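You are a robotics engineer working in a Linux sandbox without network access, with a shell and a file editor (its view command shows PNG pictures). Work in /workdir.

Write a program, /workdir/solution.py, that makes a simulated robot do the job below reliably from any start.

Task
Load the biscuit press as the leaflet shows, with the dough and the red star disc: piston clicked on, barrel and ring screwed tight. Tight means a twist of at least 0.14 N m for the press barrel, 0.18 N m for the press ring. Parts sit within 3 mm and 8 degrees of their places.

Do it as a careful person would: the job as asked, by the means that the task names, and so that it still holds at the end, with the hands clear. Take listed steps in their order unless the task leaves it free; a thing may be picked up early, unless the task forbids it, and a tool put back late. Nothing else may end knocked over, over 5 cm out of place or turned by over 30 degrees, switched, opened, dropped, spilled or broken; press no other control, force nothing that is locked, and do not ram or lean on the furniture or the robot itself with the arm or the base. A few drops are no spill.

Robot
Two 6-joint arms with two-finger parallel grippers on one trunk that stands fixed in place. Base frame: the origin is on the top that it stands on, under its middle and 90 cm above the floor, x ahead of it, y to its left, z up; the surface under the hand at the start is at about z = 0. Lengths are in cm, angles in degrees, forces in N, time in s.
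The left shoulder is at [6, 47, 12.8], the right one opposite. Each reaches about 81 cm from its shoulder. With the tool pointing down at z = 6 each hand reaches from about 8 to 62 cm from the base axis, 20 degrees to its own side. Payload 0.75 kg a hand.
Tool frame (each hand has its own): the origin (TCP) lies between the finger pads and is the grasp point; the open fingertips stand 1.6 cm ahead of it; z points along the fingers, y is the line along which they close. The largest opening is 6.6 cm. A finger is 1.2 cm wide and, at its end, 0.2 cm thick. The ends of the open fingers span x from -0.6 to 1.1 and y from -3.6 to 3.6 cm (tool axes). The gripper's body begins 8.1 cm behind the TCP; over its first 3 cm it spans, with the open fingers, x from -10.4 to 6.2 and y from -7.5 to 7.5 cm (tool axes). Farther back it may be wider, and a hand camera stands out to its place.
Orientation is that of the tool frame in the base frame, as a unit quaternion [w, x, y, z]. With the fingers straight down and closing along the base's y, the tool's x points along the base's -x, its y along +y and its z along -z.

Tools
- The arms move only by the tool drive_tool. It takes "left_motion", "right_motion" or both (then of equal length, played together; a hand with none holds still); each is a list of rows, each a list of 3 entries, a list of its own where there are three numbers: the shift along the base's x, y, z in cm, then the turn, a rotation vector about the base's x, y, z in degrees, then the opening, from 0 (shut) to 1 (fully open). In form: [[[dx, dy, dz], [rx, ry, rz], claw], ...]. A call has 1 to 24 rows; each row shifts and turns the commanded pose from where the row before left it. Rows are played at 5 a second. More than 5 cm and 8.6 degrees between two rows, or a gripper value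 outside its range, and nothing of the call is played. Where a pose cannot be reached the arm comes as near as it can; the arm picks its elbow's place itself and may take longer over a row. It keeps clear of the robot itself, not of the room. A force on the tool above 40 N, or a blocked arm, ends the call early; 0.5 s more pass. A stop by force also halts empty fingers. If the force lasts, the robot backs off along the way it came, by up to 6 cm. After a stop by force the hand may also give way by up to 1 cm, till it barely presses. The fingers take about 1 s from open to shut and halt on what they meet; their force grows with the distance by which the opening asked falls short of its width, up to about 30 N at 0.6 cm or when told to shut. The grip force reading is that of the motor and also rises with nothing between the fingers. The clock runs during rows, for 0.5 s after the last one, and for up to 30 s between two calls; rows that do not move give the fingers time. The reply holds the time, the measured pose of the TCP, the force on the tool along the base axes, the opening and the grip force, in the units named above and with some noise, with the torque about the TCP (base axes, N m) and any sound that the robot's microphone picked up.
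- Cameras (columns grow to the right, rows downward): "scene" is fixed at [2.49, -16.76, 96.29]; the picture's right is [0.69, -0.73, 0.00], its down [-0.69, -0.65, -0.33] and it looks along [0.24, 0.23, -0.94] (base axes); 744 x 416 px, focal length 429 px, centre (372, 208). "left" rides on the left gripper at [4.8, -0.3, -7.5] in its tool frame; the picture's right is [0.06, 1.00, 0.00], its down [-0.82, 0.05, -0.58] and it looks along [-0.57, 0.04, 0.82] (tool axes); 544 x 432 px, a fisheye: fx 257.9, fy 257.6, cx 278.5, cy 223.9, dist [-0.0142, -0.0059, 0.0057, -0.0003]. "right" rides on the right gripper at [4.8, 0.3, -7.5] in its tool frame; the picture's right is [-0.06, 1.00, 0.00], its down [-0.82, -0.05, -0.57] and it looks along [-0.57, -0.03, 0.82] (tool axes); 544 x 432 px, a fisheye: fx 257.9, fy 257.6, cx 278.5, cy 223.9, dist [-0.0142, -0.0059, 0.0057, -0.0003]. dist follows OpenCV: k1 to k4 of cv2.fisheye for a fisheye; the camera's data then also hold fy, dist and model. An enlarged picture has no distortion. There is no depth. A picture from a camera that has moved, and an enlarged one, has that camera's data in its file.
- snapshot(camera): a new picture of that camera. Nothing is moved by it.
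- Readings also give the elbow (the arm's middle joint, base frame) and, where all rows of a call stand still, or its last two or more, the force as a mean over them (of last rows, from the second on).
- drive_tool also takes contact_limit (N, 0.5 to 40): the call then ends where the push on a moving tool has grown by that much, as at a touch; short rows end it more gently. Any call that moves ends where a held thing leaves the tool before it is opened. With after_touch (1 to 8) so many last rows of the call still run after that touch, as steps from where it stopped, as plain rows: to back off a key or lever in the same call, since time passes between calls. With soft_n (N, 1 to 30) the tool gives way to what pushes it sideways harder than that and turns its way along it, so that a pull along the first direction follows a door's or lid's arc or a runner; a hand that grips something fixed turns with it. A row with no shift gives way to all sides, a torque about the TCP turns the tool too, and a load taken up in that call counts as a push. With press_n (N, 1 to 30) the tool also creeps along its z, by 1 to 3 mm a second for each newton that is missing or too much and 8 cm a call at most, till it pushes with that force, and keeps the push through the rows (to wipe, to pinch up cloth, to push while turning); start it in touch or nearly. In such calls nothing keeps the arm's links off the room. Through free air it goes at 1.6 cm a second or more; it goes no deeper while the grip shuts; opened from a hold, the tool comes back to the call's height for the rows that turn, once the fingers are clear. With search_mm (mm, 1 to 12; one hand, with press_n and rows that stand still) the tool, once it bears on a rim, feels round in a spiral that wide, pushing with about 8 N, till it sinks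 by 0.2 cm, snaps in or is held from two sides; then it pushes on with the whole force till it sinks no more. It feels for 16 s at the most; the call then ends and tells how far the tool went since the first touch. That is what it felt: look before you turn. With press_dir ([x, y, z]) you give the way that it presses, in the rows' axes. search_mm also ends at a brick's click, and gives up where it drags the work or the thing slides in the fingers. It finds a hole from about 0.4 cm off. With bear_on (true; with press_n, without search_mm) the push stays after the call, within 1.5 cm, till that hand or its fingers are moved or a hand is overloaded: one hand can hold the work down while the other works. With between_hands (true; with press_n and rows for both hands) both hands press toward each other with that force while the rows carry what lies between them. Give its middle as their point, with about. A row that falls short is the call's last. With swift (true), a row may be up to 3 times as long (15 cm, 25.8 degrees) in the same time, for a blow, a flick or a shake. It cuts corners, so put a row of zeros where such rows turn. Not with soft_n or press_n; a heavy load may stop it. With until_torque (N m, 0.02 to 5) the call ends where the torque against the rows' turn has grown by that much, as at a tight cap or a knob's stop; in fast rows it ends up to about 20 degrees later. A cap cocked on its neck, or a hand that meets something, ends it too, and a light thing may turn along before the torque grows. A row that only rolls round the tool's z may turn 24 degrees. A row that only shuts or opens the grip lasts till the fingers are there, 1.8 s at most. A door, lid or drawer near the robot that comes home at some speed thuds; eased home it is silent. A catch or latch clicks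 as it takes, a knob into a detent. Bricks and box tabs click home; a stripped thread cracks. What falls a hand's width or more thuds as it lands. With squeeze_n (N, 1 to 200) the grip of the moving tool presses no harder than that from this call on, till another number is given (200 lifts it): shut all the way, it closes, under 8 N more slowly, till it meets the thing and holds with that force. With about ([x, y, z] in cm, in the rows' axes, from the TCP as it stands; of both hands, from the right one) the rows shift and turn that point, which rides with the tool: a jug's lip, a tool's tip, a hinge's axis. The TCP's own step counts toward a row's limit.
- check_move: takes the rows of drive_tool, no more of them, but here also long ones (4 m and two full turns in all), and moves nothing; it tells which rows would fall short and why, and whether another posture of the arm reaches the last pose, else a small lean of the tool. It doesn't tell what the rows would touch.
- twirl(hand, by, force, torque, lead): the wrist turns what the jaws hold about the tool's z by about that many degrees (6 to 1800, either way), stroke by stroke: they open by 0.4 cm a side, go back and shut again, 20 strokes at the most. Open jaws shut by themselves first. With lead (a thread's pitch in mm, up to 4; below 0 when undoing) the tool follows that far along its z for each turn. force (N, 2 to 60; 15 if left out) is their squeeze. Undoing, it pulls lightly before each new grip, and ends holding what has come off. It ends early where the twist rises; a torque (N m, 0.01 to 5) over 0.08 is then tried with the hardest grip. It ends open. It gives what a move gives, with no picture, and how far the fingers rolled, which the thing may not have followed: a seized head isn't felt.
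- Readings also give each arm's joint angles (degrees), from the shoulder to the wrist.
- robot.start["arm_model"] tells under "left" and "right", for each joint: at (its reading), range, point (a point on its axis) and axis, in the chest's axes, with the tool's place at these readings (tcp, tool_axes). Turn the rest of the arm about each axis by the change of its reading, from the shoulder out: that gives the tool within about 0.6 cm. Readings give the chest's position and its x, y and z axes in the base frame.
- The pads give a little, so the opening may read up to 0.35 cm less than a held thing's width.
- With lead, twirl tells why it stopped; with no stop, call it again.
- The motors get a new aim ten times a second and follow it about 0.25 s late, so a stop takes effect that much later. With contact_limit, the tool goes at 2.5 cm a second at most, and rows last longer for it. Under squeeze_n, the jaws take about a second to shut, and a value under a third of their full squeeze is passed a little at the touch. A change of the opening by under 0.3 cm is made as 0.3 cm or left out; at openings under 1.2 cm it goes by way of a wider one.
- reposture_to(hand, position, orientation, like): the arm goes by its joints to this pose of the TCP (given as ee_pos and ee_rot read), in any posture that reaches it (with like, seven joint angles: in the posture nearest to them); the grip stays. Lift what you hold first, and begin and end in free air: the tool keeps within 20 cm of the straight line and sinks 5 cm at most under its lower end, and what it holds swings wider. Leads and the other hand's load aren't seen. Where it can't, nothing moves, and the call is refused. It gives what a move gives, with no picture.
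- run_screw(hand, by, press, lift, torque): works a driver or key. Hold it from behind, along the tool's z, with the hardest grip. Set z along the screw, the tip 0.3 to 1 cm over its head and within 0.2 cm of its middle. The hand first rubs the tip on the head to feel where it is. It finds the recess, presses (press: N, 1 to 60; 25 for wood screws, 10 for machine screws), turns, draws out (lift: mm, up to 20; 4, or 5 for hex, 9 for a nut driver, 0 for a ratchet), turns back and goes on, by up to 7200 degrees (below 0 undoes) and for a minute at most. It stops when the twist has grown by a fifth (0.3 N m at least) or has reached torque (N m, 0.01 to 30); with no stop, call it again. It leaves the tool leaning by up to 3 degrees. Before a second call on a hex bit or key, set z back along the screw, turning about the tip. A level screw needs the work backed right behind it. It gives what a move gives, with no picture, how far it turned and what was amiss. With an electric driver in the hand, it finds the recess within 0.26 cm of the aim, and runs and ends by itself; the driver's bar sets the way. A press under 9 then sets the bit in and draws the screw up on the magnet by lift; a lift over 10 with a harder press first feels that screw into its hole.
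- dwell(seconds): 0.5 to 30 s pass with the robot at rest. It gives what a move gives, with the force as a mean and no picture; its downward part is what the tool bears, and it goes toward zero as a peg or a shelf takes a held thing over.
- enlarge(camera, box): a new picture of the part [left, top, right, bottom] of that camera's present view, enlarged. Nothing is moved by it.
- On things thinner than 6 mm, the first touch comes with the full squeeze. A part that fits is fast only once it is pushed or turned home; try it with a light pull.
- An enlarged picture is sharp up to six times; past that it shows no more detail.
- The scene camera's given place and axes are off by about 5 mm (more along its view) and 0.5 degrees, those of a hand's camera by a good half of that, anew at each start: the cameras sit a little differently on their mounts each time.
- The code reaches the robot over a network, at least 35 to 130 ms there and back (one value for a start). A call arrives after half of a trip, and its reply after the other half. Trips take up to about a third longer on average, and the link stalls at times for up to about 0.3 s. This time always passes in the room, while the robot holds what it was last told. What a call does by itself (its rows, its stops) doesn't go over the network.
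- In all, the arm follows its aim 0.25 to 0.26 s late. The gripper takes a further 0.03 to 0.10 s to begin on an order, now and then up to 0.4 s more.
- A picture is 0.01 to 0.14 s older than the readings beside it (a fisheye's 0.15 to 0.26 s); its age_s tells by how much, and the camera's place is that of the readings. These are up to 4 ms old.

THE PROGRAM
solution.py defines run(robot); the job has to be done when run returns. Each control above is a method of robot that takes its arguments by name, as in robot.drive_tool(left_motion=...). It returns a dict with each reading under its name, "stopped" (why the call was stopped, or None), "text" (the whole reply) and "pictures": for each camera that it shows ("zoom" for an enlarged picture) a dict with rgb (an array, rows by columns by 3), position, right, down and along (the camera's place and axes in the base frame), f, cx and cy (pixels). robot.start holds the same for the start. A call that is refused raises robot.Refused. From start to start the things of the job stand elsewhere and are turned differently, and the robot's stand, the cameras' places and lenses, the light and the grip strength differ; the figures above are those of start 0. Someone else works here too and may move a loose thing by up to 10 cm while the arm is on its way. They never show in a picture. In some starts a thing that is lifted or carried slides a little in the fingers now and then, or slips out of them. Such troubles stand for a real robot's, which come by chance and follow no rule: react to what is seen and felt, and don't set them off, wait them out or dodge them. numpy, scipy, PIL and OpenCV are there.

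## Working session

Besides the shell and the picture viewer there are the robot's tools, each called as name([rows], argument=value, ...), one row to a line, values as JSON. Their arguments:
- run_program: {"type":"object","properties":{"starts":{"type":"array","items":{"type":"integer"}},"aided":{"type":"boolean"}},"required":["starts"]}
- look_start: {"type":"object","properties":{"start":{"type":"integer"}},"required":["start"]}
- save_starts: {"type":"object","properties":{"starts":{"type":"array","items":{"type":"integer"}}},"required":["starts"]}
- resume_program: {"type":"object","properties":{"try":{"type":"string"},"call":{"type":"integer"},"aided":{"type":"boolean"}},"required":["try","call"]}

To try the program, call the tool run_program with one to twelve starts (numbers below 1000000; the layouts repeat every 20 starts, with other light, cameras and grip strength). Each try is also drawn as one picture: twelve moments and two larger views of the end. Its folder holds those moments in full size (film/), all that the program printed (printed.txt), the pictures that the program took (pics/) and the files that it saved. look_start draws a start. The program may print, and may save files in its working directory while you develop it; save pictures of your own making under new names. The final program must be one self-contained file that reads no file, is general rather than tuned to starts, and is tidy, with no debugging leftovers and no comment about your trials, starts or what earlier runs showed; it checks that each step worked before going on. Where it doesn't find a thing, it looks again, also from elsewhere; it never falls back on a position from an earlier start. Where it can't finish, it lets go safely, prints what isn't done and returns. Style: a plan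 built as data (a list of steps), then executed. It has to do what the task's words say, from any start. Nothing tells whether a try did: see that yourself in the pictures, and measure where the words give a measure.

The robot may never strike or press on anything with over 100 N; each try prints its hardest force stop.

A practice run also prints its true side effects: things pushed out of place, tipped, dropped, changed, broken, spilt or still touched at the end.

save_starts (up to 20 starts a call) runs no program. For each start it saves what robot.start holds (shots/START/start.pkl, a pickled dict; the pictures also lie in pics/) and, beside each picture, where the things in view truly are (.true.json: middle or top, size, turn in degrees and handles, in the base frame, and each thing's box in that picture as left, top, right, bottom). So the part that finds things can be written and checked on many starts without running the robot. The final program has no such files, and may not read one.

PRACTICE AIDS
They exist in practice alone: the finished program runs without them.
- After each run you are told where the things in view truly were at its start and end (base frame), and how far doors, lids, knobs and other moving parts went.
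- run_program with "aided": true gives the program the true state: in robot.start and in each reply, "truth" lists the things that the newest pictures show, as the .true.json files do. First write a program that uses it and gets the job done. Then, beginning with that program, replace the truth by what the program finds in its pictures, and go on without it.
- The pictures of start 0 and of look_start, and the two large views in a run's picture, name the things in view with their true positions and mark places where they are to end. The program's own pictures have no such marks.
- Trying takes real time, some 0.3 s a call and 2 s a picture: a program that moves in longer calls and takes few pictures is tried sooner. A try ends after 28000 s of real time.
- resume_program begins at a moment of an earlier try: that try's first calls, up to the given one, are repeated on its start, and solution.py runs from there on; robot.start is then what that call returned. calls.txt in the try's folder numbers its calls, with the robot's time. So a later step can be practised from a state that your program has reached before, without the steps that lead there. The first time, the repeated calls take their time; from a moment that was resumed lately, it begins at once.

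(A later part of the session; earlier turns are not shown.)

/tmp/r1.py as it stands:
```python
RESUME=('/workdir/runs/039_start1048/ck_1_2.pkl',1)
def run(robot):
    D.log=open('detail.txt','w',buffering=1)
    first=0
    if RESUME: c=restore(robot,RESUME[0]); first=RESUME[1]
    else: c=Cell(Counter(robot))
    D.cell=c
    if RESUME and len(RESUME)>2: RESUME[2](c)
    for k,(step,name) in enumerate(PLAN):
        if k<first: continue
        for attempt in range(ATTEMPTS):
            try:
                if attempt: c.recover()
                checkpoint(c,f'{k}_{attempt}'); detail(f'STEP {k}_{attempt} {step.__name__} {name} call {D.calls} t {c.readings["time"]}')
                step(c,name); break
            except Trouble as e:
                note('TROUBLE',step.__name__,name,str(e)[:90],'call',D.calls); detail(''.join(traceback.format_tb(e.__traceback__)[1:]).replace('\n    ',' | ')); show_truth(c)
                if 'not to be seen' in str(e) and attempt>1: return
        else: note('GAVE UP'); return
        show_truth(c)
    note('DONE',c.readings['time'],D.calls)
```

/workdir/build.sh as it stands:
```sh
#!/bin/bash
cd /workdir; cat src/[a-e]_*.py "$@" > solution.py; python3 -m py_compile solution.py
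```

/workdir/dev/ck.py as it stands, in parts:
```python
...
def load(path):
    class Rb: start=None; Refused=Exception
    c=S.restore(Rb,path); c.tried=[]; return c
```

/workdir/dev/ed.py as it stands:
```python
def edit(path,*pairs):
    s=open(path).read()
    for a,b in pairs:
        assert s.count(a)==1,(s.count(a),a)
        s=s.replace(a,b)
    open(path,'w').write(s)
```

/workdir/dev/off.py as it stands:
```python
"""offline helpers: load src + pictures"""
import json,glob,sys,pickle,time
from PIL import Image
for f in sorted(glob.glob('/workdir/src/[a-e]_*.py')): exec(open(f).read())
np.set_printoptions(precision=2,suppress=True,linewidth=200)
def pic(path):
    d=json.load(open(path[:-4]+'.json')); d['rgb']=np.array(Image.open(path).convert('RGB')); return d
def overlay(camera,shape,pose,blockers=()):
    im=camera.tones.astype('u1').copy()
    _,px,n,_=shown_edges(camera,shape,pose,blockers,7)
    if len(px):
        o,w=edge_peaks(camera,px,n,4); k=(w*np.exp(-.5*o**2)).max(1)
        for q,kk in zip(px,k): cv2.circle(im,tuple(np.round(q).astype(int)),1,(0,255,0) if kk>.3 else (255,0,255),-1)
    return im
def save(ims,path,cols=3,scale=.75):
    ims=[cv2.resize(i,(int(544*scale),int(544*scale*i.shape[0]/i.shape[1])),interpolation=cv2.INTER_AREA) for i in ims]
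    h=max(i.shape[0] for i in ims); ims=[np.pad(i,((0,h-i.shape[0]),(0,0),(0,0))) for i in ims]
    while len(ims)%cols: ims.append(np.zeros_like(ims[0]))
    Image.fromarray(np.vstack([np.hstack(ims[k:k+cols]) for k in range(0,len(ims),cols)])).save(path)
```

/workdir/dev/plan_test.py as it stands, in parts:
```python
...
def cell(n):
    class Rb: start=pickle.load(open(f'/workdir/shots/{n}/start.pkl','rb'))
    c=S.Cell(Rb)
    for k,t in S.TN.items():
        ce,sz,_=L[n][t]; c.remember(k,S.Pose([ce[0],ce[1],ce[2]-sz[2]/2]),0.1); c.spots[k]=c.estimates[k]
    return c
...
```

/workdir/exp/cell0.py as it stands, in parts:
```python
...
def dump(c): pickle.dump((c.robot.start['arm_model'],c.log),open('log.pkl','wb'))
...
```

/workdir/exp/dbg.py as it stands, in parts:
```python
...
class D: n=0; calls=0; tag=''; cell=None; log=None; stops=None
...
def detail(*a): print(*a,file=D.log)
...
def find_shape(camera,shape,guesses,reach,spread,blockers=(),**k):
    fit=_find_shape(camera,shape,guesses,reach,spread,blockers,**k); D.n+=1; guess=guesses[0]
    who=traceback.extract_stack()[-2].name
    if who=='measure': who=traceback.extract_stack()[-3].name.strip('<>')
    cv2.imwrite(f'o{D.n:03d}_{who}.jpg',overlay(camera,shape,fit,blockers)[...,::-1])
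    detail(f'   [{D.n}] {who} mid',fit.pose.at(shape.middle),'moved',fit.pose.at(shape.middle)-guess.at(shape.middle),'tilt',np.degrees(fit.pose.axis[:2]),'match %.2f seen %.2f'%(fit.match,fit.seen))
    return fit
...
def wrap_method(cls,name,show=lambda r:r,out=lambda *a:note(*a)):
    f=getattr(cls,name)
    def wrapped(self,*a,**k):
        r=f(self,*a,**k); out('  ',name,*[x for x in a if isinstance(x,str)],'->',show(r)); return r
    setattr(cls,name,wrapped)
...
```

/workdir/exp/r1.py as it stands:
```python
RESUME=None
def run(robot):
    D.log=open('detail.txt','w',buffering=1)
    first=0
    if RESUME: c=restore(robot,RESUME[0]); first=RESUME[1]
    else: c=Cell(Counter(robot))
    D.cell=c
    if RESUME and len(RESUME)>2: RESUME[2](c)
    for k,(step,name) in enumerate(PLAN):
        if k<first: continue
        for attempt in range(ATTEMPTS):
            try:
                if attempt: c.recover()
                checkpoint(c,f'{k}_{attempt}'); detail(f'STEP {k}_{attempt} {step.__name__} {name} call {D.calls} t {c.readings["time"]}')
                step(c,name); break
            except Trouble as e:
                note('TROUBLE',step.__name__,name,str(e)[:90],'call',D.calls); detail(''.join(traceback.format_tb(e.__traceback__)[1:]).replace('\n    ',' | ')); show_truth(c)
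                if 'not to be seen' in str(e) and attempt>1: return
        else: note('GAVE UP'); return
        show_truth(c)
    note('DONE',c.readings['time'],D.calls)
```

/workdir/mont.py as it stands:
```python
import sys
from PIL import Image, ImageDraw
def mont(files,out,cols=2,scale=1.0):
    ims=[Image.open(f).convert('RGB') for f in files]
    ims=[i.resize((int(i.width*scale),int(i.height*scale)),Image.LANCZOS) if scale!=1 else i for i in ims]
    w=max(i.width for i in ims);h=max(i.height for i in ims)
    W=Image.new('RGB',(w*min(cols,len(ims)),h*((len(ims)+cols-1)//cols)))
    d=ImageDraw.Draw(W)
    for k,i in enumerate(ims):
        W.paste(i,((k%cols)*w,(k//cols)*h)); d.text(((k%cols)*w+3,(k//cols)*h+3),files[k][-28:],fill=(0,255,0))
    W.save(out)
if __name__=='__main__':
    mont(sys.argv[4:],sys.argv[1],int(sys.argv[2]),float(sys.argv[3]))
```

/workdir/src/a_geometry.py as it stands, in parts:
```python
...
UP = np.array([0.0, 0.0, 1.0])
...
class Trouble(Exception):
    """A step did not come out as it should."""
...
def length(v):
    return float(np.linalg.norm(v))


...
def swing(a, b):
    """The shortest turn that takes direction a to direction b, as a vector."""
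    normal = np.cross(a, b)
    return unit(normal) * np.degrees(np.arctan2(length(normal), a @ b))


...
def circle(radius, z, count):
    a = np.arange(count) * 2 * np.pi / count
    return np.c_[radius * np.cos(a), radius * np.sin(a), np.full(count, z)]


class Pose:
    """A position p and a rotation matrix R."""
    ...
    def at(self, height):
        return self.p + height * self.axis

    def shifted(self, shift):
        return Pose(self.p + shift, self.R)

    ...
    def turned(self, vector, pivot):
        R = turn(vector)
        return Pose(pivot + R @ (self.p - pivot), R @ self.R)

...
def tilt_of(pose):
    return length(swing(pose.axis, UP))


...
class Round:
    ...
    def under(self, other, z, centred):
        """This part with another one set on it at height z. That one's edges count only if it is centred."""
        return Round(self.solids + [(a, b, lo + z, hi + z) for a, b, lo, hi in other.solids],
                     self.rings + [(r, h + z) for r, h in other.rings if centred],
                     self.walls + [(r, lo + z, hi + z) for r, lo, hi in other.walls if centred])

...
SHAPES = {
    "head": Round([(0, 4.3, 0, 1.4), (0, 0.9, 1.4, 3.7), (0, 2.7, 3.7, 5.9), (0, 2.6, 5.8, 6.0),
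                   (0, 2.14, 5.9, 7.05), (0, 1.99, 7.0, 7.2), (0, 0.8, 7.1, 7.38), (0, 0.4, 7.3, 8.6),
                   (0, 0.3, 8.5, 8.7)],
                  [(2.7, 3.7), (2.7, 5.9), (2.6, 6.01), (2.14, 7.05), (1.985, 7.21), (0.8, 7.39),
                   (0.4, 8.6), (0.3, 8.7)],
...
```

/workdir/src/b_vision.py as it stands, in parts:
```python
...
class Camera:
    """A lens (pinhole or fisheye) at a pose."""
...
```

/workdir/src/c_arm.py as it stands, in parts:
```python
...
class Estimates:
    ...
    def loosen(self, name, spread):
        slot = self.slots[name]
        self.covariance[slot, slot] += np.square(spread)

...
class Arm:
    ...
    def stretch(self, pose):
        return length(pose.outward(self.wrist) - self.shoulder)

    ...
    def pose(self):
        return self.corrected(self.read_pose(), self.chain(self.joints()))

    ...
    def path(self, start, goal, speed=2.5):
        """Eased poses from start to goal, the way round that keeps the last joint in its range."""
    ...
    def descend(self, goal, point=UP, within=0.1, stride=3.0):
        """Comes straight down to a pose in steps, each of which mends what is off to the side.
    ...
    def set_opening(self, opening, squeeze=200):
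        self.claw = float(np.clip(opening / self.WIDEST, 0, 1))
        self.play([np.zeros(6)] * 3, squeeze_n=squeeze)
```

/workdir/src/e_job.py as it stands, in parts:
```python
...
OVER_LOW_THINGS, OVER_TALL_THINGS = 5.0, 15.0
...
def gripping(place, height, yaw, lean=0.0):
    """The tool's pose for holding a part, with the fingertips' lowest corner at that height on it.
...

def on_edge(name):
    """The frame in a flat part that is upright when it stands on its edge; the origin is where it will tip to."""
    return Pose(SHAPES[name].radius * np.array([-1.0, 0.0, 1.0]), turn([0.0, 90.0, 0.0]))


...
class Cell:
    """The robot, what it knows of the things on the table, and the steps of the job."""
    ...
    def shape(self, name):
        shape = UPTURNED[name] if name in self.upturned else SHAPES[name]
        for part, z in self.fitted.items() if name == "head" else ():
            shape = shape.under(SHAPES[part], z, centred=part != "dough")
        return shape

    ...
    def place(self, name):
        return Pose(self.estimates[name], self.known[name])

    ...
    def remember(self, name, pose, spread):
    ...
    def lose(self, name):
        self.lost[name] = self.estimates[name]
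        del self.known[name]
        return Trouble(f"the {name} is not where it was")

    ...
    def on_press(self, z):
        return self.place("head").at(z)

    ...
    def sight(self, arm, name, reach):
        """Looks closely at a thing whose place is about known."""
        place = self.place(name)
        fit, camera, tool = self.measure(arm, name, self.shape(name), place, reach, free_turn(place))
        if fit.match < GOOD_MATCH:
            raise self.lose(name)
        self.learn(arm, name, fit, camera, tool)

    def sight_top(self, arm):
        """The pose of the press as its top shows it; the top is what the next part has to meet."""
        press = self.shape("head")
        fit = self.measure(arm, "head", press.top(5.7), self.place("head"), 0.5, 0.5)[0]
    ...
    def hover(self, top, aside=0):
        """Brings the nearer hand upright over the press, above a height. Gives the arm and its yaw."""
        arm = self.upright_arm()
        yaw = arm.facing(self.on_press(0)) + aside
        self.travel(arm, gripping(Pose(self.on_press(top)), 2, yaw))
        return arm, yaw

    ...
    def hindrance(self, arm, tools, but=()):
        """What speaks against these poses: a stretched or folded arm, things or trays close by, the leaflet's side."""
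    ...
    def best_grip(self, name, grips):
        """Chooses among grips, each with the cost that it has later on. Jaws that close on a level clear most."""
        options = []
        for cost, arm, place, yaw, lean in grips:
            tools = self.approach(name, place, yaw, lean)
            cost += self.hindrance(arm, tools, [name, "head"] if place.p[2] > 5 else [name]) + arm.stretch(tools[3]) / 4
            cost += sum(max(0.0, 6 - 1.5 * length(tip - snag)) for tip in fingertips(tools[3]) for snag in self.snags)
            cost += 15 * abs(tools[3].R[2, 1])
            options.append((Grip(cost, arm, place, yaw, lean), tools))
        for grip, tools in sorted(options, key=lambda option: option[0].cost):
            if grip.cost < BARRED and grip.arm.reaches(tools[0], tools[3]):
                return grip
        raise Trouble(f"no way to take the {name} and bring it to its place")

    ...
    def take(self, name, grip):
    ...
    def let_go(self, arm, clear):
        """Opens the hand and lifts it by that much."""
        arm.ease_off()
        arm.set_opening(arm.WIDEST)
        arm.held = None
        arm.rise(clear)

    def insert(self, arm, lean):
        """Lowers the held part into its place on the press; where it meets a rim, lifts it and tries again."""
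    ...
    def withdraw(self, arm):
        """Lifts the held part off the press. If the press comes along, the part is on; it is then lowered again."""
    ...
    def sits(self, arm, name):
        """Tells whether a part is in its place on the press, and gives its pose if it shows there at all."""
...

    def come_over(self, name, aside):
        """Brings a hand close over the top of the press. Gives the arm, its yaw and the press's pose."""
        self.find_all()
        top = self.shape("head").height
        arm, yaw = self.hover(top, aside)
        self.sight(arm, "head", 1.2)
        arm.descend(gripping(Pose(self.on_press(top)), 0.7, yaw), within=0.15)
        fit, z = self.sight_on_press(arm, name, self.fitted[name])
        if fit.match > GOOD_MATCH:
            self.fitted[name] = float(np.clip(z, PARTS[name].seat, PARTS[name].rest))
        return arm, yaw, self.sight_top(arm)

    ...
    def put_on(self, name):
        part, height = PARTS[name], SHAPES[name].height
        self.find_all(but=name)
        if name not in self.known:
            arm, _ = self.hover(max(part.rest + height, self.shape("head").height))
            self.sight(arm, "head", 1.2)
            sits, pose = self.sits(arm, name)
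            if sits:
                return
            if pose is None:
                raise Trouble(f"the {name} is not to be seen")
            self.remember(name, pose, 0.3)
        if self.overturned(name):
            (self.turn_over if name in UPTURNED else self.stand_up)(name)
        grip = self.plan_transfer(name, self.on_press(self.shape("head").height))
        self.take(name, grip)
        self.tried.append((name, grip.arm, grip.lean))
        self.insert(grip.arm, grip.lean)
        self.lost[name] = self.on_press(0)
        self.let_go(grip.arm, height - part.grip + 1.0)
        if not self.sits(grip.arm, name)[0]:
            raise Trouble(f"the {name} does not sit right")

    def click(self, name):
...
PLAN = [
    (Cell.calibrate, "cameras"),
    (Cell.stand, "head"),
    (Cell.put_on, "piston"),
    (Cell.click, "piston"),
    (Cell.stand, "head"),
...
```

View /tmp/m1.png

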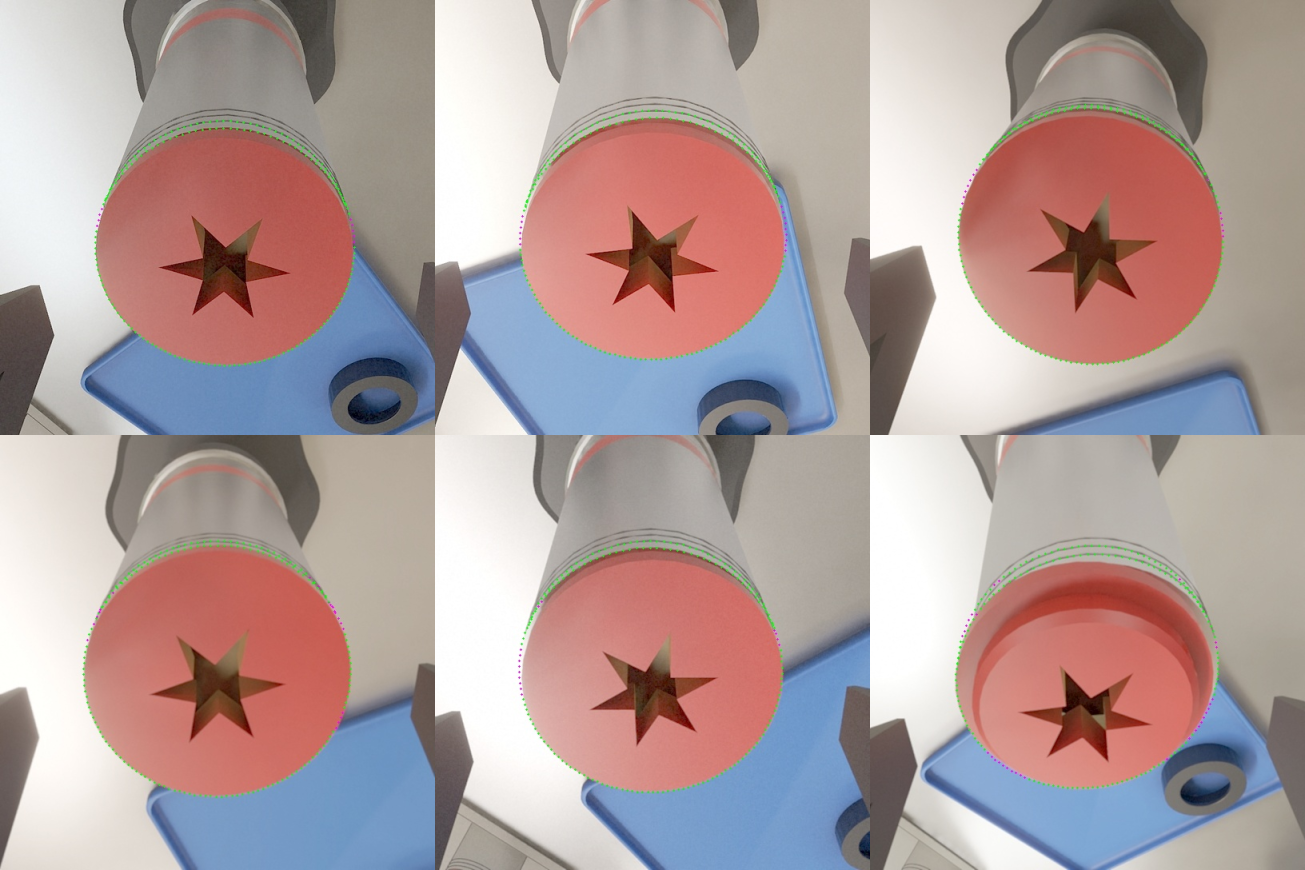

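```bash
cd /workdir; sed -n '/^class Round/,/^class Squashed/p' src/a_geometry.py; cat > dev/disc_sits2.py <<'EOF'
import sys; sys.path.insert(0,'/workdir/dev')
from off import *
S=[o for o in pickle.load(open('/workdir/dev/sits.pkl','rb')) if o['name']=='disc']
for p in ('672','733'): S.append(dict(pic=f'/workdir/runs/052_start5002/pics/{p}_zoom.png',mid=np.array([17.3,-4.8,18.2]),tilt=np.array([9,9.]),match=0,truth=''))
press=SHAPES['head']
for k,z in(('piston',7.5),('barrel',6.0),('disc',17.4)): press=press.under(SHAPES[k],z,centred=True)
top=press.top(12); out=[]; ims=[]
for o in S:
    cam=Camera(pic(o['pic']))
    g=Pose(o['mid']*[1,1,0])
    gs=[g.turned(v,g.at(18)) for v in [np.zeros(3)]+list(circle(3,0,6))]
    fit=find_shape(cam,top,gs,2.0,[2,2,1.5,4,4,1],enough=0.8)
    foot=fit.pose.p; fix=Pose(np.zeros(3)).turned(swing(fit.pose.axis,UP),foot).shifted(-foot)
    o['camera']=((fix*cam.pose).p,(fix*cam.pose).R); o['whole']=fit.match
    print(o['pic'][14:],'%.2f'%fit.match,'%.1f'%tilt_of(fit.pose),flush=True)
    ims.append(overlay(cam,top,fit.pose))
pickle.dump(S,open('/workdir/dev/sits2.pkl','wb'))
save(ims[-2:]+[i for i,o in zip(ims,S) if length(o['tilt'])>2][:6],'/tmp/m1.png',4,.6)
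EOF
python3 dev/disc_sits2.py
```

```text
class Round:
    """A turned part, with z along its axis from its foot.

    solids: (inner radius, outer radius, z from, z to); rings: sharp edges (radius, z);
    walls: cylinders (radius, z from, z to) whose silhouettes show.
    """

    def __init__(self, solids, rings, walls):
        self.solids, self.rings, self.walls = solids, rings, walls
        self.height = max(s[3] for s in solids)
        self.radius = max(s[1] for s in solids)
        self.middle = float(np.mean([z for _, z in rings]))
        self.corners = np.vstack([circle(r, z, 12) for r, z in rings])

    def under(self, other, z, centred):
        """This part with another one set on it at height z. That one's edges count only if it is centred."""
        return Round(self.solids + [(a, b, lo + z, hi + z) for a, b, lo, hi in other.solids],
                     self.rings + [(r, h + z) for r, h in other.rings if centred],
                     self.walls + [(r, lo + z, hi + z) for r, lo, hi in other.walls if centred])

    def top(self, depth):
        """The same part, with only the edges down to that depth."""
        z = self.height - depth
        return Round(self.solids, [(r, h) for r, h in self.rings if h > z],
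                     [(r, max(lo, z), hi) for r, lo, hi in self.walls if hi > z])

    def distance(self, points):
        """How near the points (in the part's frame) come to it."""
        r, z = np.hypot(points[:, 0], points[:, 1]), points[:, 2]
        return min(np.maximum(r - outer, np.maximum(lo - z, z - hi)).min() for _, outer, lo, hi in self.solids)

    def outline(self, eye, spacing):
        """Points on the edges that may show from eye, and the edges' directions there."""
        distance, bearing = np.hypot(eye[0], eye[1]), np.arctan2(eye[1], eye[0])
        points, tangents = [], []
        for r, z in self.rings:
            n = int(np.clip(2 * np.pi * r / spacing, 10, 140))
            a = bearing + (np.arange(n) + 0.5) * 2 * np.pi / n
            points.append(np.c_[r * np.cos(a), r * np.sin(a), np.full(n, z)])
            tangents.append(np.c_[-np.sin(a), np.cos(a), np.zeros(n)])
        for r, lo, hi in self.walls:
            if distance > 1.05 * r:
                n = int(np.clip((hi - lo) * distance / length(eye - lo * UP) / spacing, 1, 60))
                z = lo + (np.arange(n) + 0.5) * (hi - lo) / n
                for a in bearing + np.array([1, -1]) * np.arccos(r / distance):
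                    points.append(np.c_[np.full(n, r * np.cos(a)), np.full(n, r * np.sin(a)), z])
                    tangents.append(np.tile(UP, (n, 1)))
        points, tangents = np.vstack(points), np.vstack(tangents)
        shown = ~self.hides(points, eye)
        return points[shown], tangents[shown]

    def hides(self, points, eye, margin=-0.012):
        """Which points the part hides from eye (all in the part's frame)."""
        d = eye - points
        dz = np.where(np.abs(d[:, 2]) < 1e-6, 1e-6, d[:, 2])
        a = (d[:, :2] ** 2).sum(1) + 1e-12
        b = (points[:, :2] * d[:, :2]).sum(1)
        c = (points[:, :2] ** 2).sum(1)
        hidden = np.zeros(len(points), bool)
        for inner, outer, z0, z1 in self.solids:
            t0, t1 = (z0 - margin - points[:, 2]) / dz, (z1 + margin - points[:, 2]) / dz
            lo, hi = np.maximum(np.minimum(t0, t1), 0), np.minimum(np.maximum(t0, t1), 1)
            nearest, first, last = (a * t * t + 2 * b * t + c for t in (np.clip(-b / a, lo, hi), lo, hi))
            through = np.maximum(first, last) > ((inner - margin) ** 2 if inner else -1)
            hidden |= (lo < hi) & (nearest < (outer + margin) ** 2) & through
        return hidden


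class Squashed:
035_start1001/pics/717_zoom.png 0.56 0.7
035_start1007/pics/509_zoom.png 0.50 5.7
035_start1020/pics/535_zoom.png 0.77 1.3
035_start1021/pics/604_zoom.png 0.59 0.9
035_start1022/pics/535_zoom.png 0.63 2.6
035_start1023/pics/604_zoom.png 0.57 1.3
035_start1024/pics/514_zoom.png 0.74 2.4
035_start1025/pics/553_zoom.png 0.64 1.5
035_start1026/pics/516_zoom.png 0.73 1.2
035_start1027/pics/536_zoom.png 0.74 5.4
035_start1029/pics/608_zoom.png 0.50 0.9
035_start1037/pics/768_zoom.png 0.62 3.8
036_start1028/pics/536_zoom.png 0.69 2.1
036_start1031/pics/522_zoom.png 0.61 2.8
036_start1032/pics/551_zoom.png 0.61 2.8
036_start1033/pics/639_zoom.png 0.70 2.5
036_start1034/pics/574_zoom.png 0.54 2.8
036_start1035/pics/524_zoom.png 0.58 3.4
036_start1036/pics/687_zoom.png 0.77 2.1
036_start1038/pics/541_zoom.png 0.71 0.7
036_start1039/pics/500_zoom.png 0.74 2.5
036_start1041/pics/586_zoom.png 0.64 0.8
036_start1043/pics/596_zoom.png 0.53 1.4
037_start1042/pics/778_zoom.png 0.41 5.1
037_start1042/pics/855_zoom.png 0.65 2.8
037_start1044/pics/848_zoom.png 0.64 2.1
037_start1046/pics/842_zoom.png 0.69 0.3
037_start1048/pics/811_zoom.png 0.75 2.1
043_start1030/pics/891_zoom.png 0.78 2.4
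043_start1048/pics/835_zoom.png 0.72 1.4
043_start1054/pics/863_zoom.png 0.70 2.3
051_start4015/pics/669_zoom.png 0.61 2.7
051_start4017/pics/631_zoom.png 0.74 2.1
053_start5002/pics/526_zoom.png 0.69 1.7
052_start5002/pics/672_zoom.png 0.53 2.2
052_start5002/pics/733_zoom.png 0.72 9.1
```

View /tmp/m1.png

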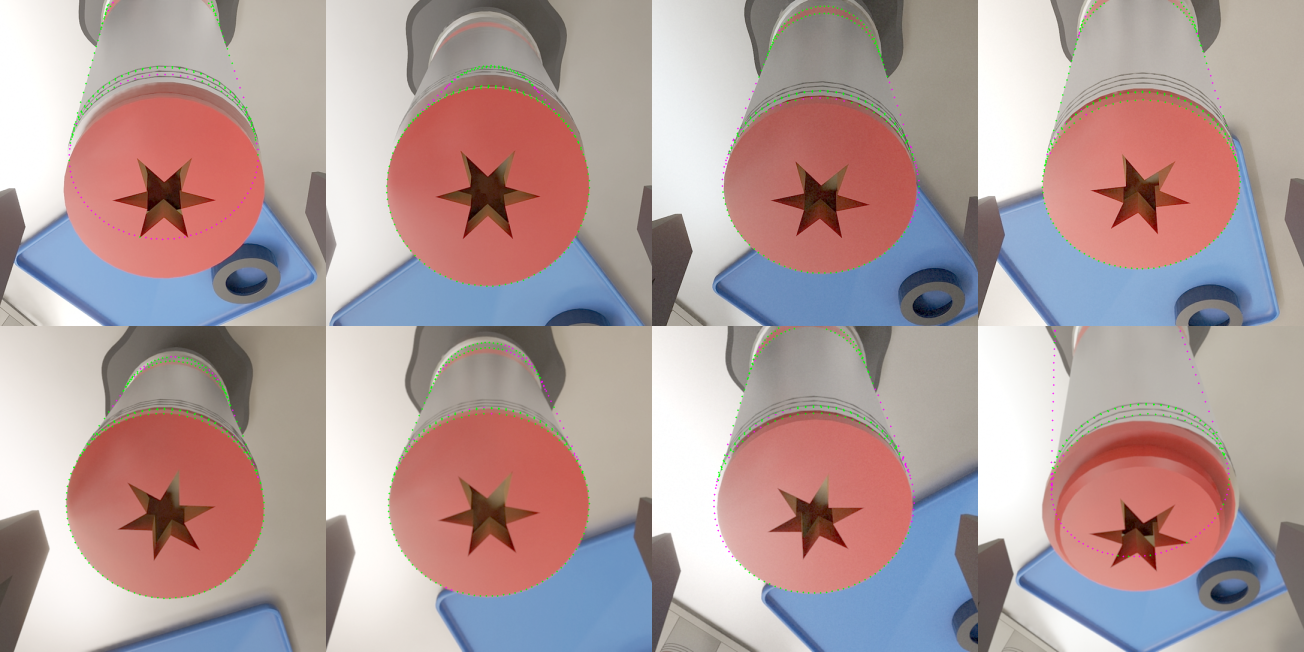

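```bash
cd /workdir; P=runs/052_start5002/pics; python3 mont.py /tmp/m1.png 3 0.85 $P/672_zoom.png $P/733_zoom.png $P/737_zoom.png $P/743_zoom.png $P/761_zoom.png runs/053_start5002/pics/526_zoom.png
```

```text
(no output)
```

View /tmp/m1.png

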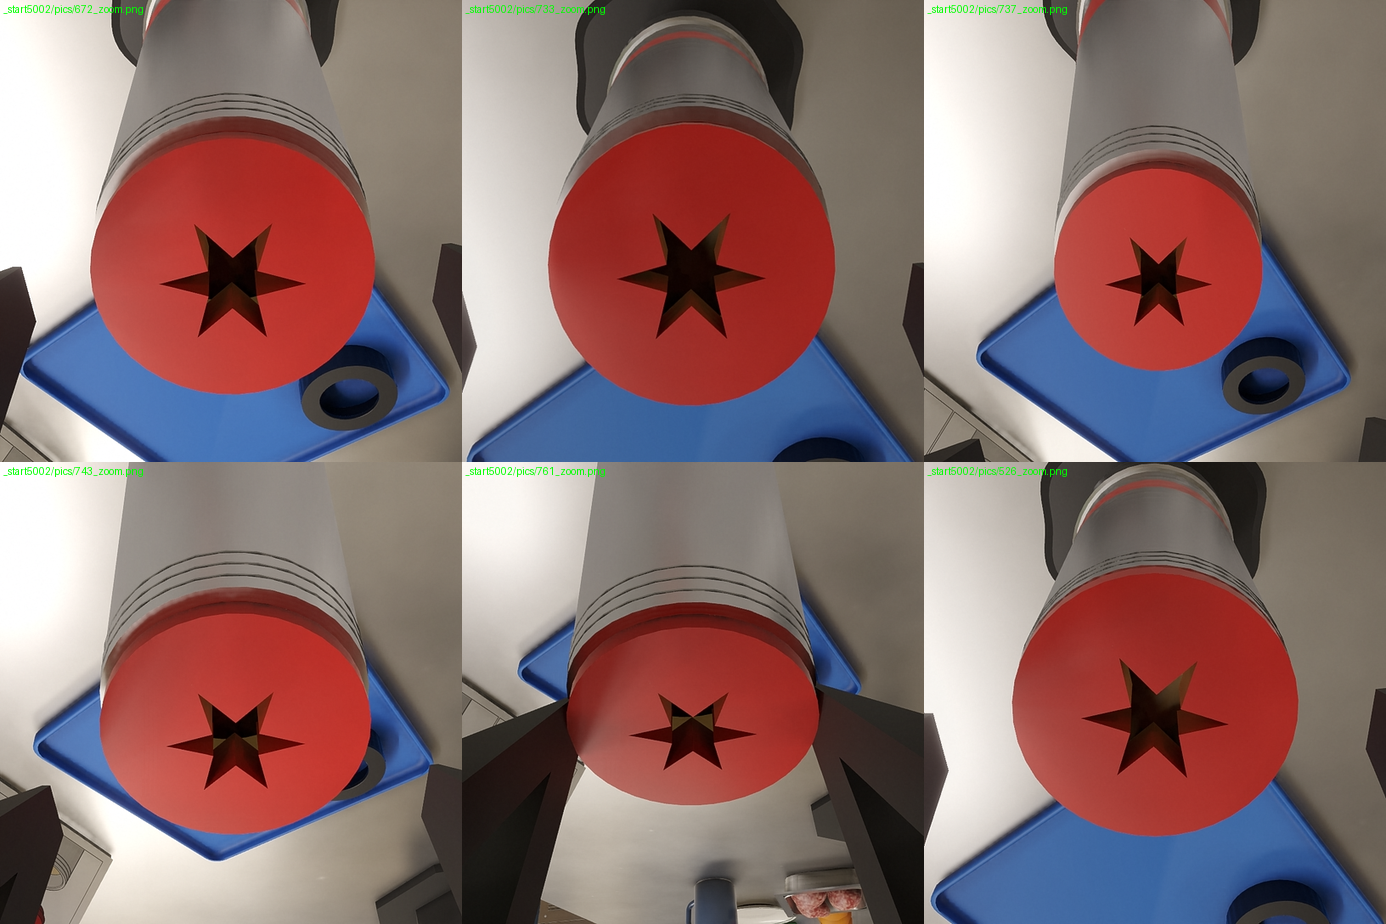

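```bash
cd /workdir
python3 - <<'EOF'
import glob,re,collections,numpy as np
for name in ('disc','ring'):
  V=[]
  for f in sorted(glob.glob('runs/0[3-5]*/detail.txt')):
    if int(f.split('/')[1][:3])<35: continue
    L=open(f).read().split('\n'); step=None
    for i,l in enumerate(L):
        if l.startswith('STEP'): step=l.split()[2:4]
        if step==['put_on',name] and l.strip().startswith('descend ->') and ('lower.descend' in L[i-1]) and 'let_go' in L[i+1]:
            N=re.search(r' N (\S+)',L[i-1])[1]
            V.append((float(l.split()[-1]),float(N),f.split('/')[1]))
  print(name,sorted((v[0],v[1]) for v in V))
EOF
grep -n "STEP 9_0" -A75 runs/053_start5002/detail.txt | cut -c1-170 | sed -n 22,66p; cat exp/x1.py | head -30; ls runs/053_start5002 | grep ck_
```

```text
disc [(-0.14, 0.2), (-0.14, 5.1), (-0.13, 4.6), (-0.08, 0.7), (-0.07, 0.0), (-0.07, 3.1), (-0.02, 3.7), (-0.02, 5.2), (-0.02, 6.6), (0.01, 3.8), (0.02, -1.2), (0.02, 1.8), (0.03, 3.2), (0.04, -2.3), (0.04, 2.5), (0.04, 3.1), (0.04, 4.4), (0.05, 3.0), (0.05, 4.5), (0.06, 2.7), (0.07, 5.2), (0.08, -1.6), (0.08, 2.0), (0.08, 2.7), (0.09, 0.2), (0.09, 3.4), (0.09, 3.5), (0.09, 3.5), (0.1, 1.4), (0.1, 7.2), (0.19, 9.7), (0.22, 9.1), (0.31, 10.8)]
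ring [(-0.1, 1.4), (-0.09, 2.1), (-0.07, 2.4), (-0.06, 2.1), (-0.05, 2.5), (-0.04, 4.1), (-0.03, 6.4), (-0.02, 0.1), (-0.02, 0.9), (-0.01, 3.4), (0.0, 2.3), (-0.0, 4.0), (0.01, -0.1), (0.01, 0.4), (0.01, 1.0), (0.01, 3.5), (0.02, 0.8), (0.02, 1.8), (0.02, 2.2), (0.03, 3.2), (0.04, 4.2), (0.05, 0.4), (0.06, 1.6), (0.07, -0.2), (0.07, 2.3), (0.08, -0.4), (0.08, 5.9), (0.09, 2.8), (0.24, 8.0), (0.28, 10.6), (0.3, 9.0)]
560-      457 take.rise r n2 t530 [ 16.2  -23.42   4.64] lean [-0.13  0.1 ] roll 4 N -8.3 T -0.03 w 4.77 g 32 foot [ 16.31 -23.19   2.47]
561-      458 take.rise r n1 t531 [ 16.1  -23.72   4.87] lean [0.01 0.73] roll 3 N -8.0 T 0.06 w 4.77 g 32 foot [ 16.2  -23.51   2.7 ]
562-   [49] check_grip mid [ 16.2  -23.52   3.59] moved [-0.02 -0.06  0.08] tilt [ 0.21 -0.02] match 0.89 seen 0.90
563-      460 go.move r n7 t534 [ 16.44 -23.28  18.91] lean [0.03 0.79] roll 3 N -7.8 T -0.01 w 4.77 g 32 foot [ 16.52 -23.14  16.81]
564-      461 go.move r n2 t534 [ 16.24 -23.58  19.38] lean [-0.27  0.6 ] roll 3 N -7.4 T -0.05 w 4.77 g 32 foot [ 16.33 -23.43  17.28]
565-      462 go.move r n10 t537 [18.15 -2.47 24.54] lean [-0.45  0.17] roll 4 N 3.1 T -0.01 w 4.77 g 32 foot [18.23 -2.3  22.44]
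566-   [50] sight mid [17.36 -4.75  9.32] moved [-0.03  0.08  0.04] tilt [0.26 0.12] match 0.78 seen 0.83
567-      464 insert.descend r n3 t539 [17.99 -2.26 23.92] lean [-0.12  0.37] roll 3 N 1.8 T -0.03 w 4.77 g 32 foot [18.05 -2.09 21.82]
568-      465 insert.descend r n2 t540 [17.95 -2.29 22.88] lean [0.04 0.92] roll 3 N -0.2 T 0.00 w 4.77 g 32 foot [18.   -2.14 20.78]
569-      466 insert.descend r n1 t541 [17.95 -2.28 22.06] lean [0.08 1.24] roll 3 N -4.9 T 0.01 w 4.77 g 32 foot [18.   -2.15 19.96]
570-   descend -> -0.52
571-   [51] check_grip mid [17.99 -2.05 20.75] moved [-0.   -0.    0.01] tilt [0.49 0.62] match 0.91 seen 0.90
572-   [52] sight_top mid [17.4  -4.75 17.89] moved [ 0.01 -0.05 -0.08] tilt [-0.04 -0.1 ] match 0.80 seen 0.71
573-      469 lower.descend r n8 t543 [17.33 -4.9  21.1 ] lean [-0.    0.77] roll 3 N -7.4 T -0.05 w 4.77 g 32 foot [17.38 -4.75 19.01]
574-      470 lower.descend r n1 t544 [17.43 -5.04 20.74] lean [-0.23  0.89] roll 3 N -6.4 T 0.00 w 4.77 g 32 foot [17.49 -4.89 18.65]
575-      471 lower.descend r n1 t545 [17.44 -4.92 20.48] lean [-0.4   0.34] roll 3 N -6.0 T -0.02 w 4.77 g 32 foot [17.51 -4.76 18.39]
576-      472 lower.descend r n1 t546 [17.32 -4.87 20.42] lean [-0.5   0.27] roll 3 N -6.4 T 0.01 w 4.77 g 32 foot [17.39 -4.71 18.33]
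577-   descend -> 0.06
578-      473 lower.descend r n1 t547 [17.21 -4.89 20.26] lean [-0.15  0.38] roll 3 N -5.2 T -0.00 w 4.77 g 31 foot [17.27 -4.73 18.17]
579-      474 lower.descend r n1 t548 [17.24 -4.93 19.94] lean [-0.16  0.37] roll 3 N -3.6 T -0.06 w 4.77 g 32 foot [17.3  -4.76 17.85]
580-      475 lower.descend r n1 t548 [17.33 -4.9  19.85] lean [-0.17  0.22] roll 2 N -2.2 T -0.04 w 4.77 g 32 foot [17.38 -4.73 17.76]
581-      476 lower.descend r n1 t549 [17.32 -4.96 19.74] lean [-0.08  0.29] roll 3 N -1.6 T 0.02 w 4.77 g 32 foot [17.37 -4.79 17.65]
582-   descend -> 0.08
583-      477 let_go.set_opening r n3 t551 [17.32 -4.96 19.74] lean [-0.15  0.38] roll 3 N -0.5 T 0.03 w 6.59 g 0 foot [17.37 -4.8  17.65]
584-      478 let_go.rise r n2 t552 [17.28 -5.17 19.88] lean [0.02 0.92] roll 3 N -1.5 T 0.03 w 6.59 g 0
585-      479 let_go.rise r n2 t553 [17.31 -5.   20.36] lean [-0.13  0.54] roll 3 N -0.1 T -0.02 w 6.59 g 0
586-      480 let_go.rise r n2 t554 [17.34 -4.98 20.69] lean [-0.15  0.38] roll 3 N -3.1 T 0.05 w 6.59 g 0
587-      481 let_go.rise r n2 t555 [17.34 -4.96 21.38] lean [-0.17  0.22] roll 3 N -1.5 T 0.01 w 6.59 g 0
588-   [53] sight_on_press mid [17.35 -4.8  18.18] moved [-0.03 -0.1  -0.02] tilt [-0.61 -3.17] match 0.83 seen 1.00
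589-   sight_on_press disc -> 17.38 match 0.83 tilt 3.2
590-   TRUTH  piston [16.7, -4.7, 8.4] yaw -55.0 tilt 0 [7.5, 9.3]
591-   TRUTH  ring [16.4, 18.1, 1.3] yaw -70.0 tilt 0 [0.4, 2.2]
592-   TRUTH  barrel [16.7, -4.7, 12.0] yaw 68.0 tilt 0 [6.0, 18.0]
593-   TRUTH  head [16.8, -4.6, 4.4] yaw 26.0 tilt 0 [0.0, 8.7]
594-   TRUTH  disc [16.7, -4.6, 17.9] yaw -80.0 tilt 0 [17.4, 18.4]
595-   TRUTH  dough [16.7, -4.6, 13.2] yaw 21.0 tilt 0 [9.3, 17.1]
596-STEP 10_0 put_on ring call 483 t 554.7
597-   best_grip ring -> left yaw -85 lean 25 cost 8.7
598-      484 go.move r n2 t557 [17.35 -4.99 23.18] lean [-0.22 -0.1 ] roll 3 N 1.1 T 0.04 w 6.59 g 0
599-      485 go.move r n15 t560 [ 23.68 -37.09  26.78] lean [0.57 0.39] roll 3 N -8.7 T -0.03 w 6.59 g 0
600-      486 go.move r n2 t561 [ 23.76 -37.05  25.98] lean [0.18 0.06] roll 3 N -4.9 T -0.01 w 6.59 g 0
601-      487 go.move l n17 t565 [16.34 23.04 16.89] lean [-2.25 24.73] roll 33 N 3.2 T -0.03 w 6.59 g 0
602-      488 go.move l n2 t566 [16.35 23.06 16.47] lean [-2.19 24.52] roll 34 N 3.7 T 0.05 w 6.59 g 0
603-   [54] sight mid [16.83 17.94  1.36] moved [ 0.02 -0.07 -0.12] tilt [-0.02 -0.33] match 0.77 seen 1.00
604-      490 take.move l n9 t569 [16.63 18.21  6.23] lean [-1.89 23.68] roll 36 N 3.9 T -0.02 w 6.59 g 0
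def _fix(c):
    c.spots={'head':np.array([22.4,-5.9,0]),'dough':np.array([32.5,-17.3,.4]),'disc':np.array([26,-18.2,1.4]),'ring':np.array([27.5,23.1,.4]),'barrel':np.array([36.1,19.9,.4]),'piston':np.array([24.5,14.5,.4])}
RESUME=('/workdir/runs/023_start40/ck_6_1.pkl',8,_fix)
ck_0_0.pkl
ck_10_0.pkl
ck_11_0.pkl
ck_12_0.pkl
ck_13_0.pkl
ck_1_0.pkl
ck_2_0.pkl
ck_3_0.pkl
ck_4_0.pkl
ck_5_0.pkl
ck_6_0.pkl
ck_7_0.pkl
ck_8_0.pkl
ck_9_0.pkl
o011_check_grip.jpg
o013_check_grip.jpg
o021_check_grip.jpg
o023_check_grip.jpg
o041_check_grip.jpg
o043_check_grip.jpg
o045_check_grip.jpg
o049_check_grip.jpg
o051_check_grip.jpg
o056_check_grip.jpg
o058_check_grip.jpg
```

```bash
cd /workdir; cat > /tmp/e2.py <<'EOF'
import sys; sys.path.insert(0,'/workdir/dev')
from ed import edit
edit('/workdir/src/e_job.py',
 ('''        self.lose(name)
        for _ in range(9):
''','''        self.lose(name)
        if is_aloft(place) and not self.withdraw(arm):
            self.let_go(arm, 3)
            raise Trouble(f"the {name} does not come off the press")
        for _ in range(9):
'''),
 ('[name, "head"] if place.p[2] > 5 else [name]','[name, "head"] if is_aloft(place) else [name]'),
 ('''def on_edge(name):''','''def is_aloft(place):
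    """Tells whether a loose part rests on the press, not on the table."""
    return place.p[2] > OVER_LOW_THINGS


def on_edge(name):'''),
 ('''    def come_over(self, name, aside):''','''    def centre(self, name):
        """Pinches the barrel's mouth crosswise. That pushes a disc that is caught on its rim into it."""
        mouth = self.shape("head").height
        for aside in (90, 0):
            arm, yaw = self.hover(mouth + 1, aside)
            self.sight(arm, "head", 0.8)
            if arm.descend(gripping(self.place("head"), mouth - 0.6, yaw), stride=0.4) < 0.45:
                arm.set_opening(0)
            self.estimates.loosen("head", [0.3, 0.3, 0])
            self.let_go(arm, 2.5)
        self.lose(name)
        return arm

    def come_over(self, name, aside):'''),
 ('''            self.remember(name, pose, 0.3)
''','''            self.remember(name, pose, 0.3)
            if name == "disc" and length((pose.p - self.on_press(0))[:2]) < 0.7:
                return self.check_seat(self.centre(name), name)
'''),
 ('''        if not self.sits(grip.arm, name)[0]:
            raise Trouble(f"the {name} does not sit right")
''','''        self.check_seat(grip.arm, name)
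'''),
 ('''    def centre(self, name):''','''    def check_seat(self, arm, name):
        if not self.sits(arm, name)[0]:
            raise Trouble(f"the {name} does not sit right")

    def centre(self, name):'''),
)
EOF
python3 /tmp/e2.py; awk 'length>120' src/*.py; cat > exp/k1.py <<'EOF'


# ---- harness: sets the disc down off centre, several times over
MISSES=[(0.42,a) for a in (0,100,200,290)]
_enter=Cell.enter
def enter(self,arm,press,rotation):
    if arm.held=='disc' and D.miss is not None:
        _enter(self,arm,press.shifted(D.miss),rotation); D.miss=None; return True
    return _enter(self,arm,press,rotation)
Cell.enter=enter
wrap_method(Cell,'centre',lambda r:'done')
wrap_method(Cell,'sits',lambda r:(r[0],None if r[1] is None else ('off',(r[1].p-D.cell.on_press(0)).round(2).tolist(),'tilt',round(tilt_of(r[1]),1))))
D.miss=None
def hook(c):
    r,a=MISS; D.miss=r*np.array([np.cos(np.radians(a)),np.sin(np.radians(a)),0])
EOF
cat > exp/k2.py <<'EOF'
MISS=(0.42,170)
RESUME=('/workdir/runs/053_start5002/ck_9_0.pkl',9,hook)
del PLAN[10:]
EOF
./build.sh exp/dbg.py exp/k1.py exp/r1.py exp/k2.py; grep "STEP 9_0" runs/053_start5002/detail.txt; grep -n "STEP 9_0" -B8 runs/053_start5002/detail.txt | cut -c1-120 | head -4; sed -n 438,446p runs/053_start5002/calls.txt
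```

```text
            cost += self.hindrance(arm, tools, [name, "head"] if is_aloft(place) else [name]) + arm.stretch(tools[3]) / 4
STEP 9_0 put_on disc call 439 t 509.6
531-   [46] sight_on_press mid [17.36 -4.7  17.  ] moved [-0.07  0.08  0.04] tilt [ 0.18 -0.09] match 0.83 seen 0.76
532-   sight_on_press dough -> 9.34 match 0.83 tilt 0.2
533-   TRUTH  piston [16.7, -4.7, 8.4] yaw -55.0 tilt 0 [7.5, 9.3]
534-   TRUTH  ring [16.4, 18.1, 1.3] yaw -70.0 tilt 0 [0.4, 2.2]
438 509.7 s enlarge
439 509.9 s snapshot
440 512.8 s drive_tool
441 513.9 s drive_tool
442 515.3 s drive_tool
443 515.5 s enlarge
444 517.8 s drive_tool
445 519.1 s drive_tool
446 520.1 s drive_tool
```

```bash
cd /workdir; cat > /tmp/e3.py <<'EOF'
import sys; sys.path.insert(0,'/workdir/dev')
from ed import edit
edit('/workdir/src/e_job.py',
 ('''            cost += self.hindrance(arm, tools, [name, "head"] if is_aloft(place) else [name]) + arm.stretch(tools[3]) / 4
''','''            cost += self.hindrance(arm, tools, [name, "head"] if aloft(place) else [name]) + arm.stretch(tools[3]) / 4
'''),('def is_aloft(','def aloft('),('if is_aloft(place) and','if aloft(place) and'))
EOF
python3 /tmp/e3.py; awk 'length>120' src/*.py; ./build.sh exp/dbg.py exp/k1.py exp/r1.py exp/k2.py
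```

```text
(no output)
```

resume_program(try="053_start5002", call=439, aided=true)

```text
start 5002: the program ran to its end; ended at 823 s after 276 calls; force stops 0; side effects: none; picture: runs/054_start5002/film.png
truly, at the start (base frame, cm): biscuit press head middle [18.0, -4.9, 4.4], turned 51.0 degrees; dough roll middle [24.3, -25.7, 4.3], turned -4.0 degrees; star disc middle [16.0, -23.2, 1.9], turned -90.0 degrees; press piston middle [20.2, 11.9, 1.3], turned 11.0 degrees; press barrel middle [27.3, 17.2, 6.4], turned -70.0 degrees; press ring middle [16.4, 18.1, 1.3], turned -70.0 degrees; biscuit press leaflet middle [50.3, 5.9, 13.3], turned -80.0 degrees; press parts tray middle [22.6, 15.5, 0.6], turned -70.0 degrees; bar disc middle [26.0, -32.8, 1.9], turned -90.0 degrees; press disc tray middle [21.0, -28.0, 0.7], turned -90.0 degrees; flower disc middle [16.0, -32.8, 1.9], turned -90.0 degrees; chopping board middle [55.0, -42.0, 0.7], turned 90.0 degrees
truly, at the end (base frame, cm): biscuit press head middle [16.7, -4.6, 4.4], turned 25.0 degrees; dough roll middle [16.7, -4.6, 13.2], turned 21.0 degrees; star disc middle [16.7, -4.6, 17.9], turned -83.0 degrees; press barrel middle [16.7, -4.6, 12.0], turned 67.0 degrees; press ring middle [16.4, 18.1, 1.3], turned -70.0 degrees; press parts tray middle [22.6, 15.5, 0.6], turned -70.0 degrees; press disc tray middle [21.0, -28.0, 0.7], turned -90.0 degrees; flower disc middle [16.0, -32.8, 1.9], turned -90.0 degrees; bar disc middle [26.0, -32.8, 1.9], turned -90.0 degrees; biscuit press leaflet middle [50.3, 5.9, 13.3], turned -80.0 degrees
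   sits disc -> (False, ('off', [-0.38, 0.3, 17.78], 'tilt', 14.5))
TROUBLE put_on disc the disc does not sit right call 489
   find disc: NOT FOUND at [16.5, -4.4, 18.3] tilt 15
   sits disc -> (False, ('off', [-0.3, 0.45, 17.65], 'tilt', 14.5))
   centre disc -> done
   sits disc -> (False, ('off', [-0.26, 0.29, 17.73], 'tilt', 9.9))
TROUBLE put_on disc the disc does not sit right call 595
   find disc: NOT FOUND at [16.5, -4.5, 18.2] tilt 10
   sits disc -> (False, ('off', [-0.23, 0.29, 17.61], 'tilt', 9.9))
   centre disc -> done
   sits disc -> (True, ('off', [-0.0, -0.0, 17.39], 'tilt', 3.0))
DONE 822.7 715
```

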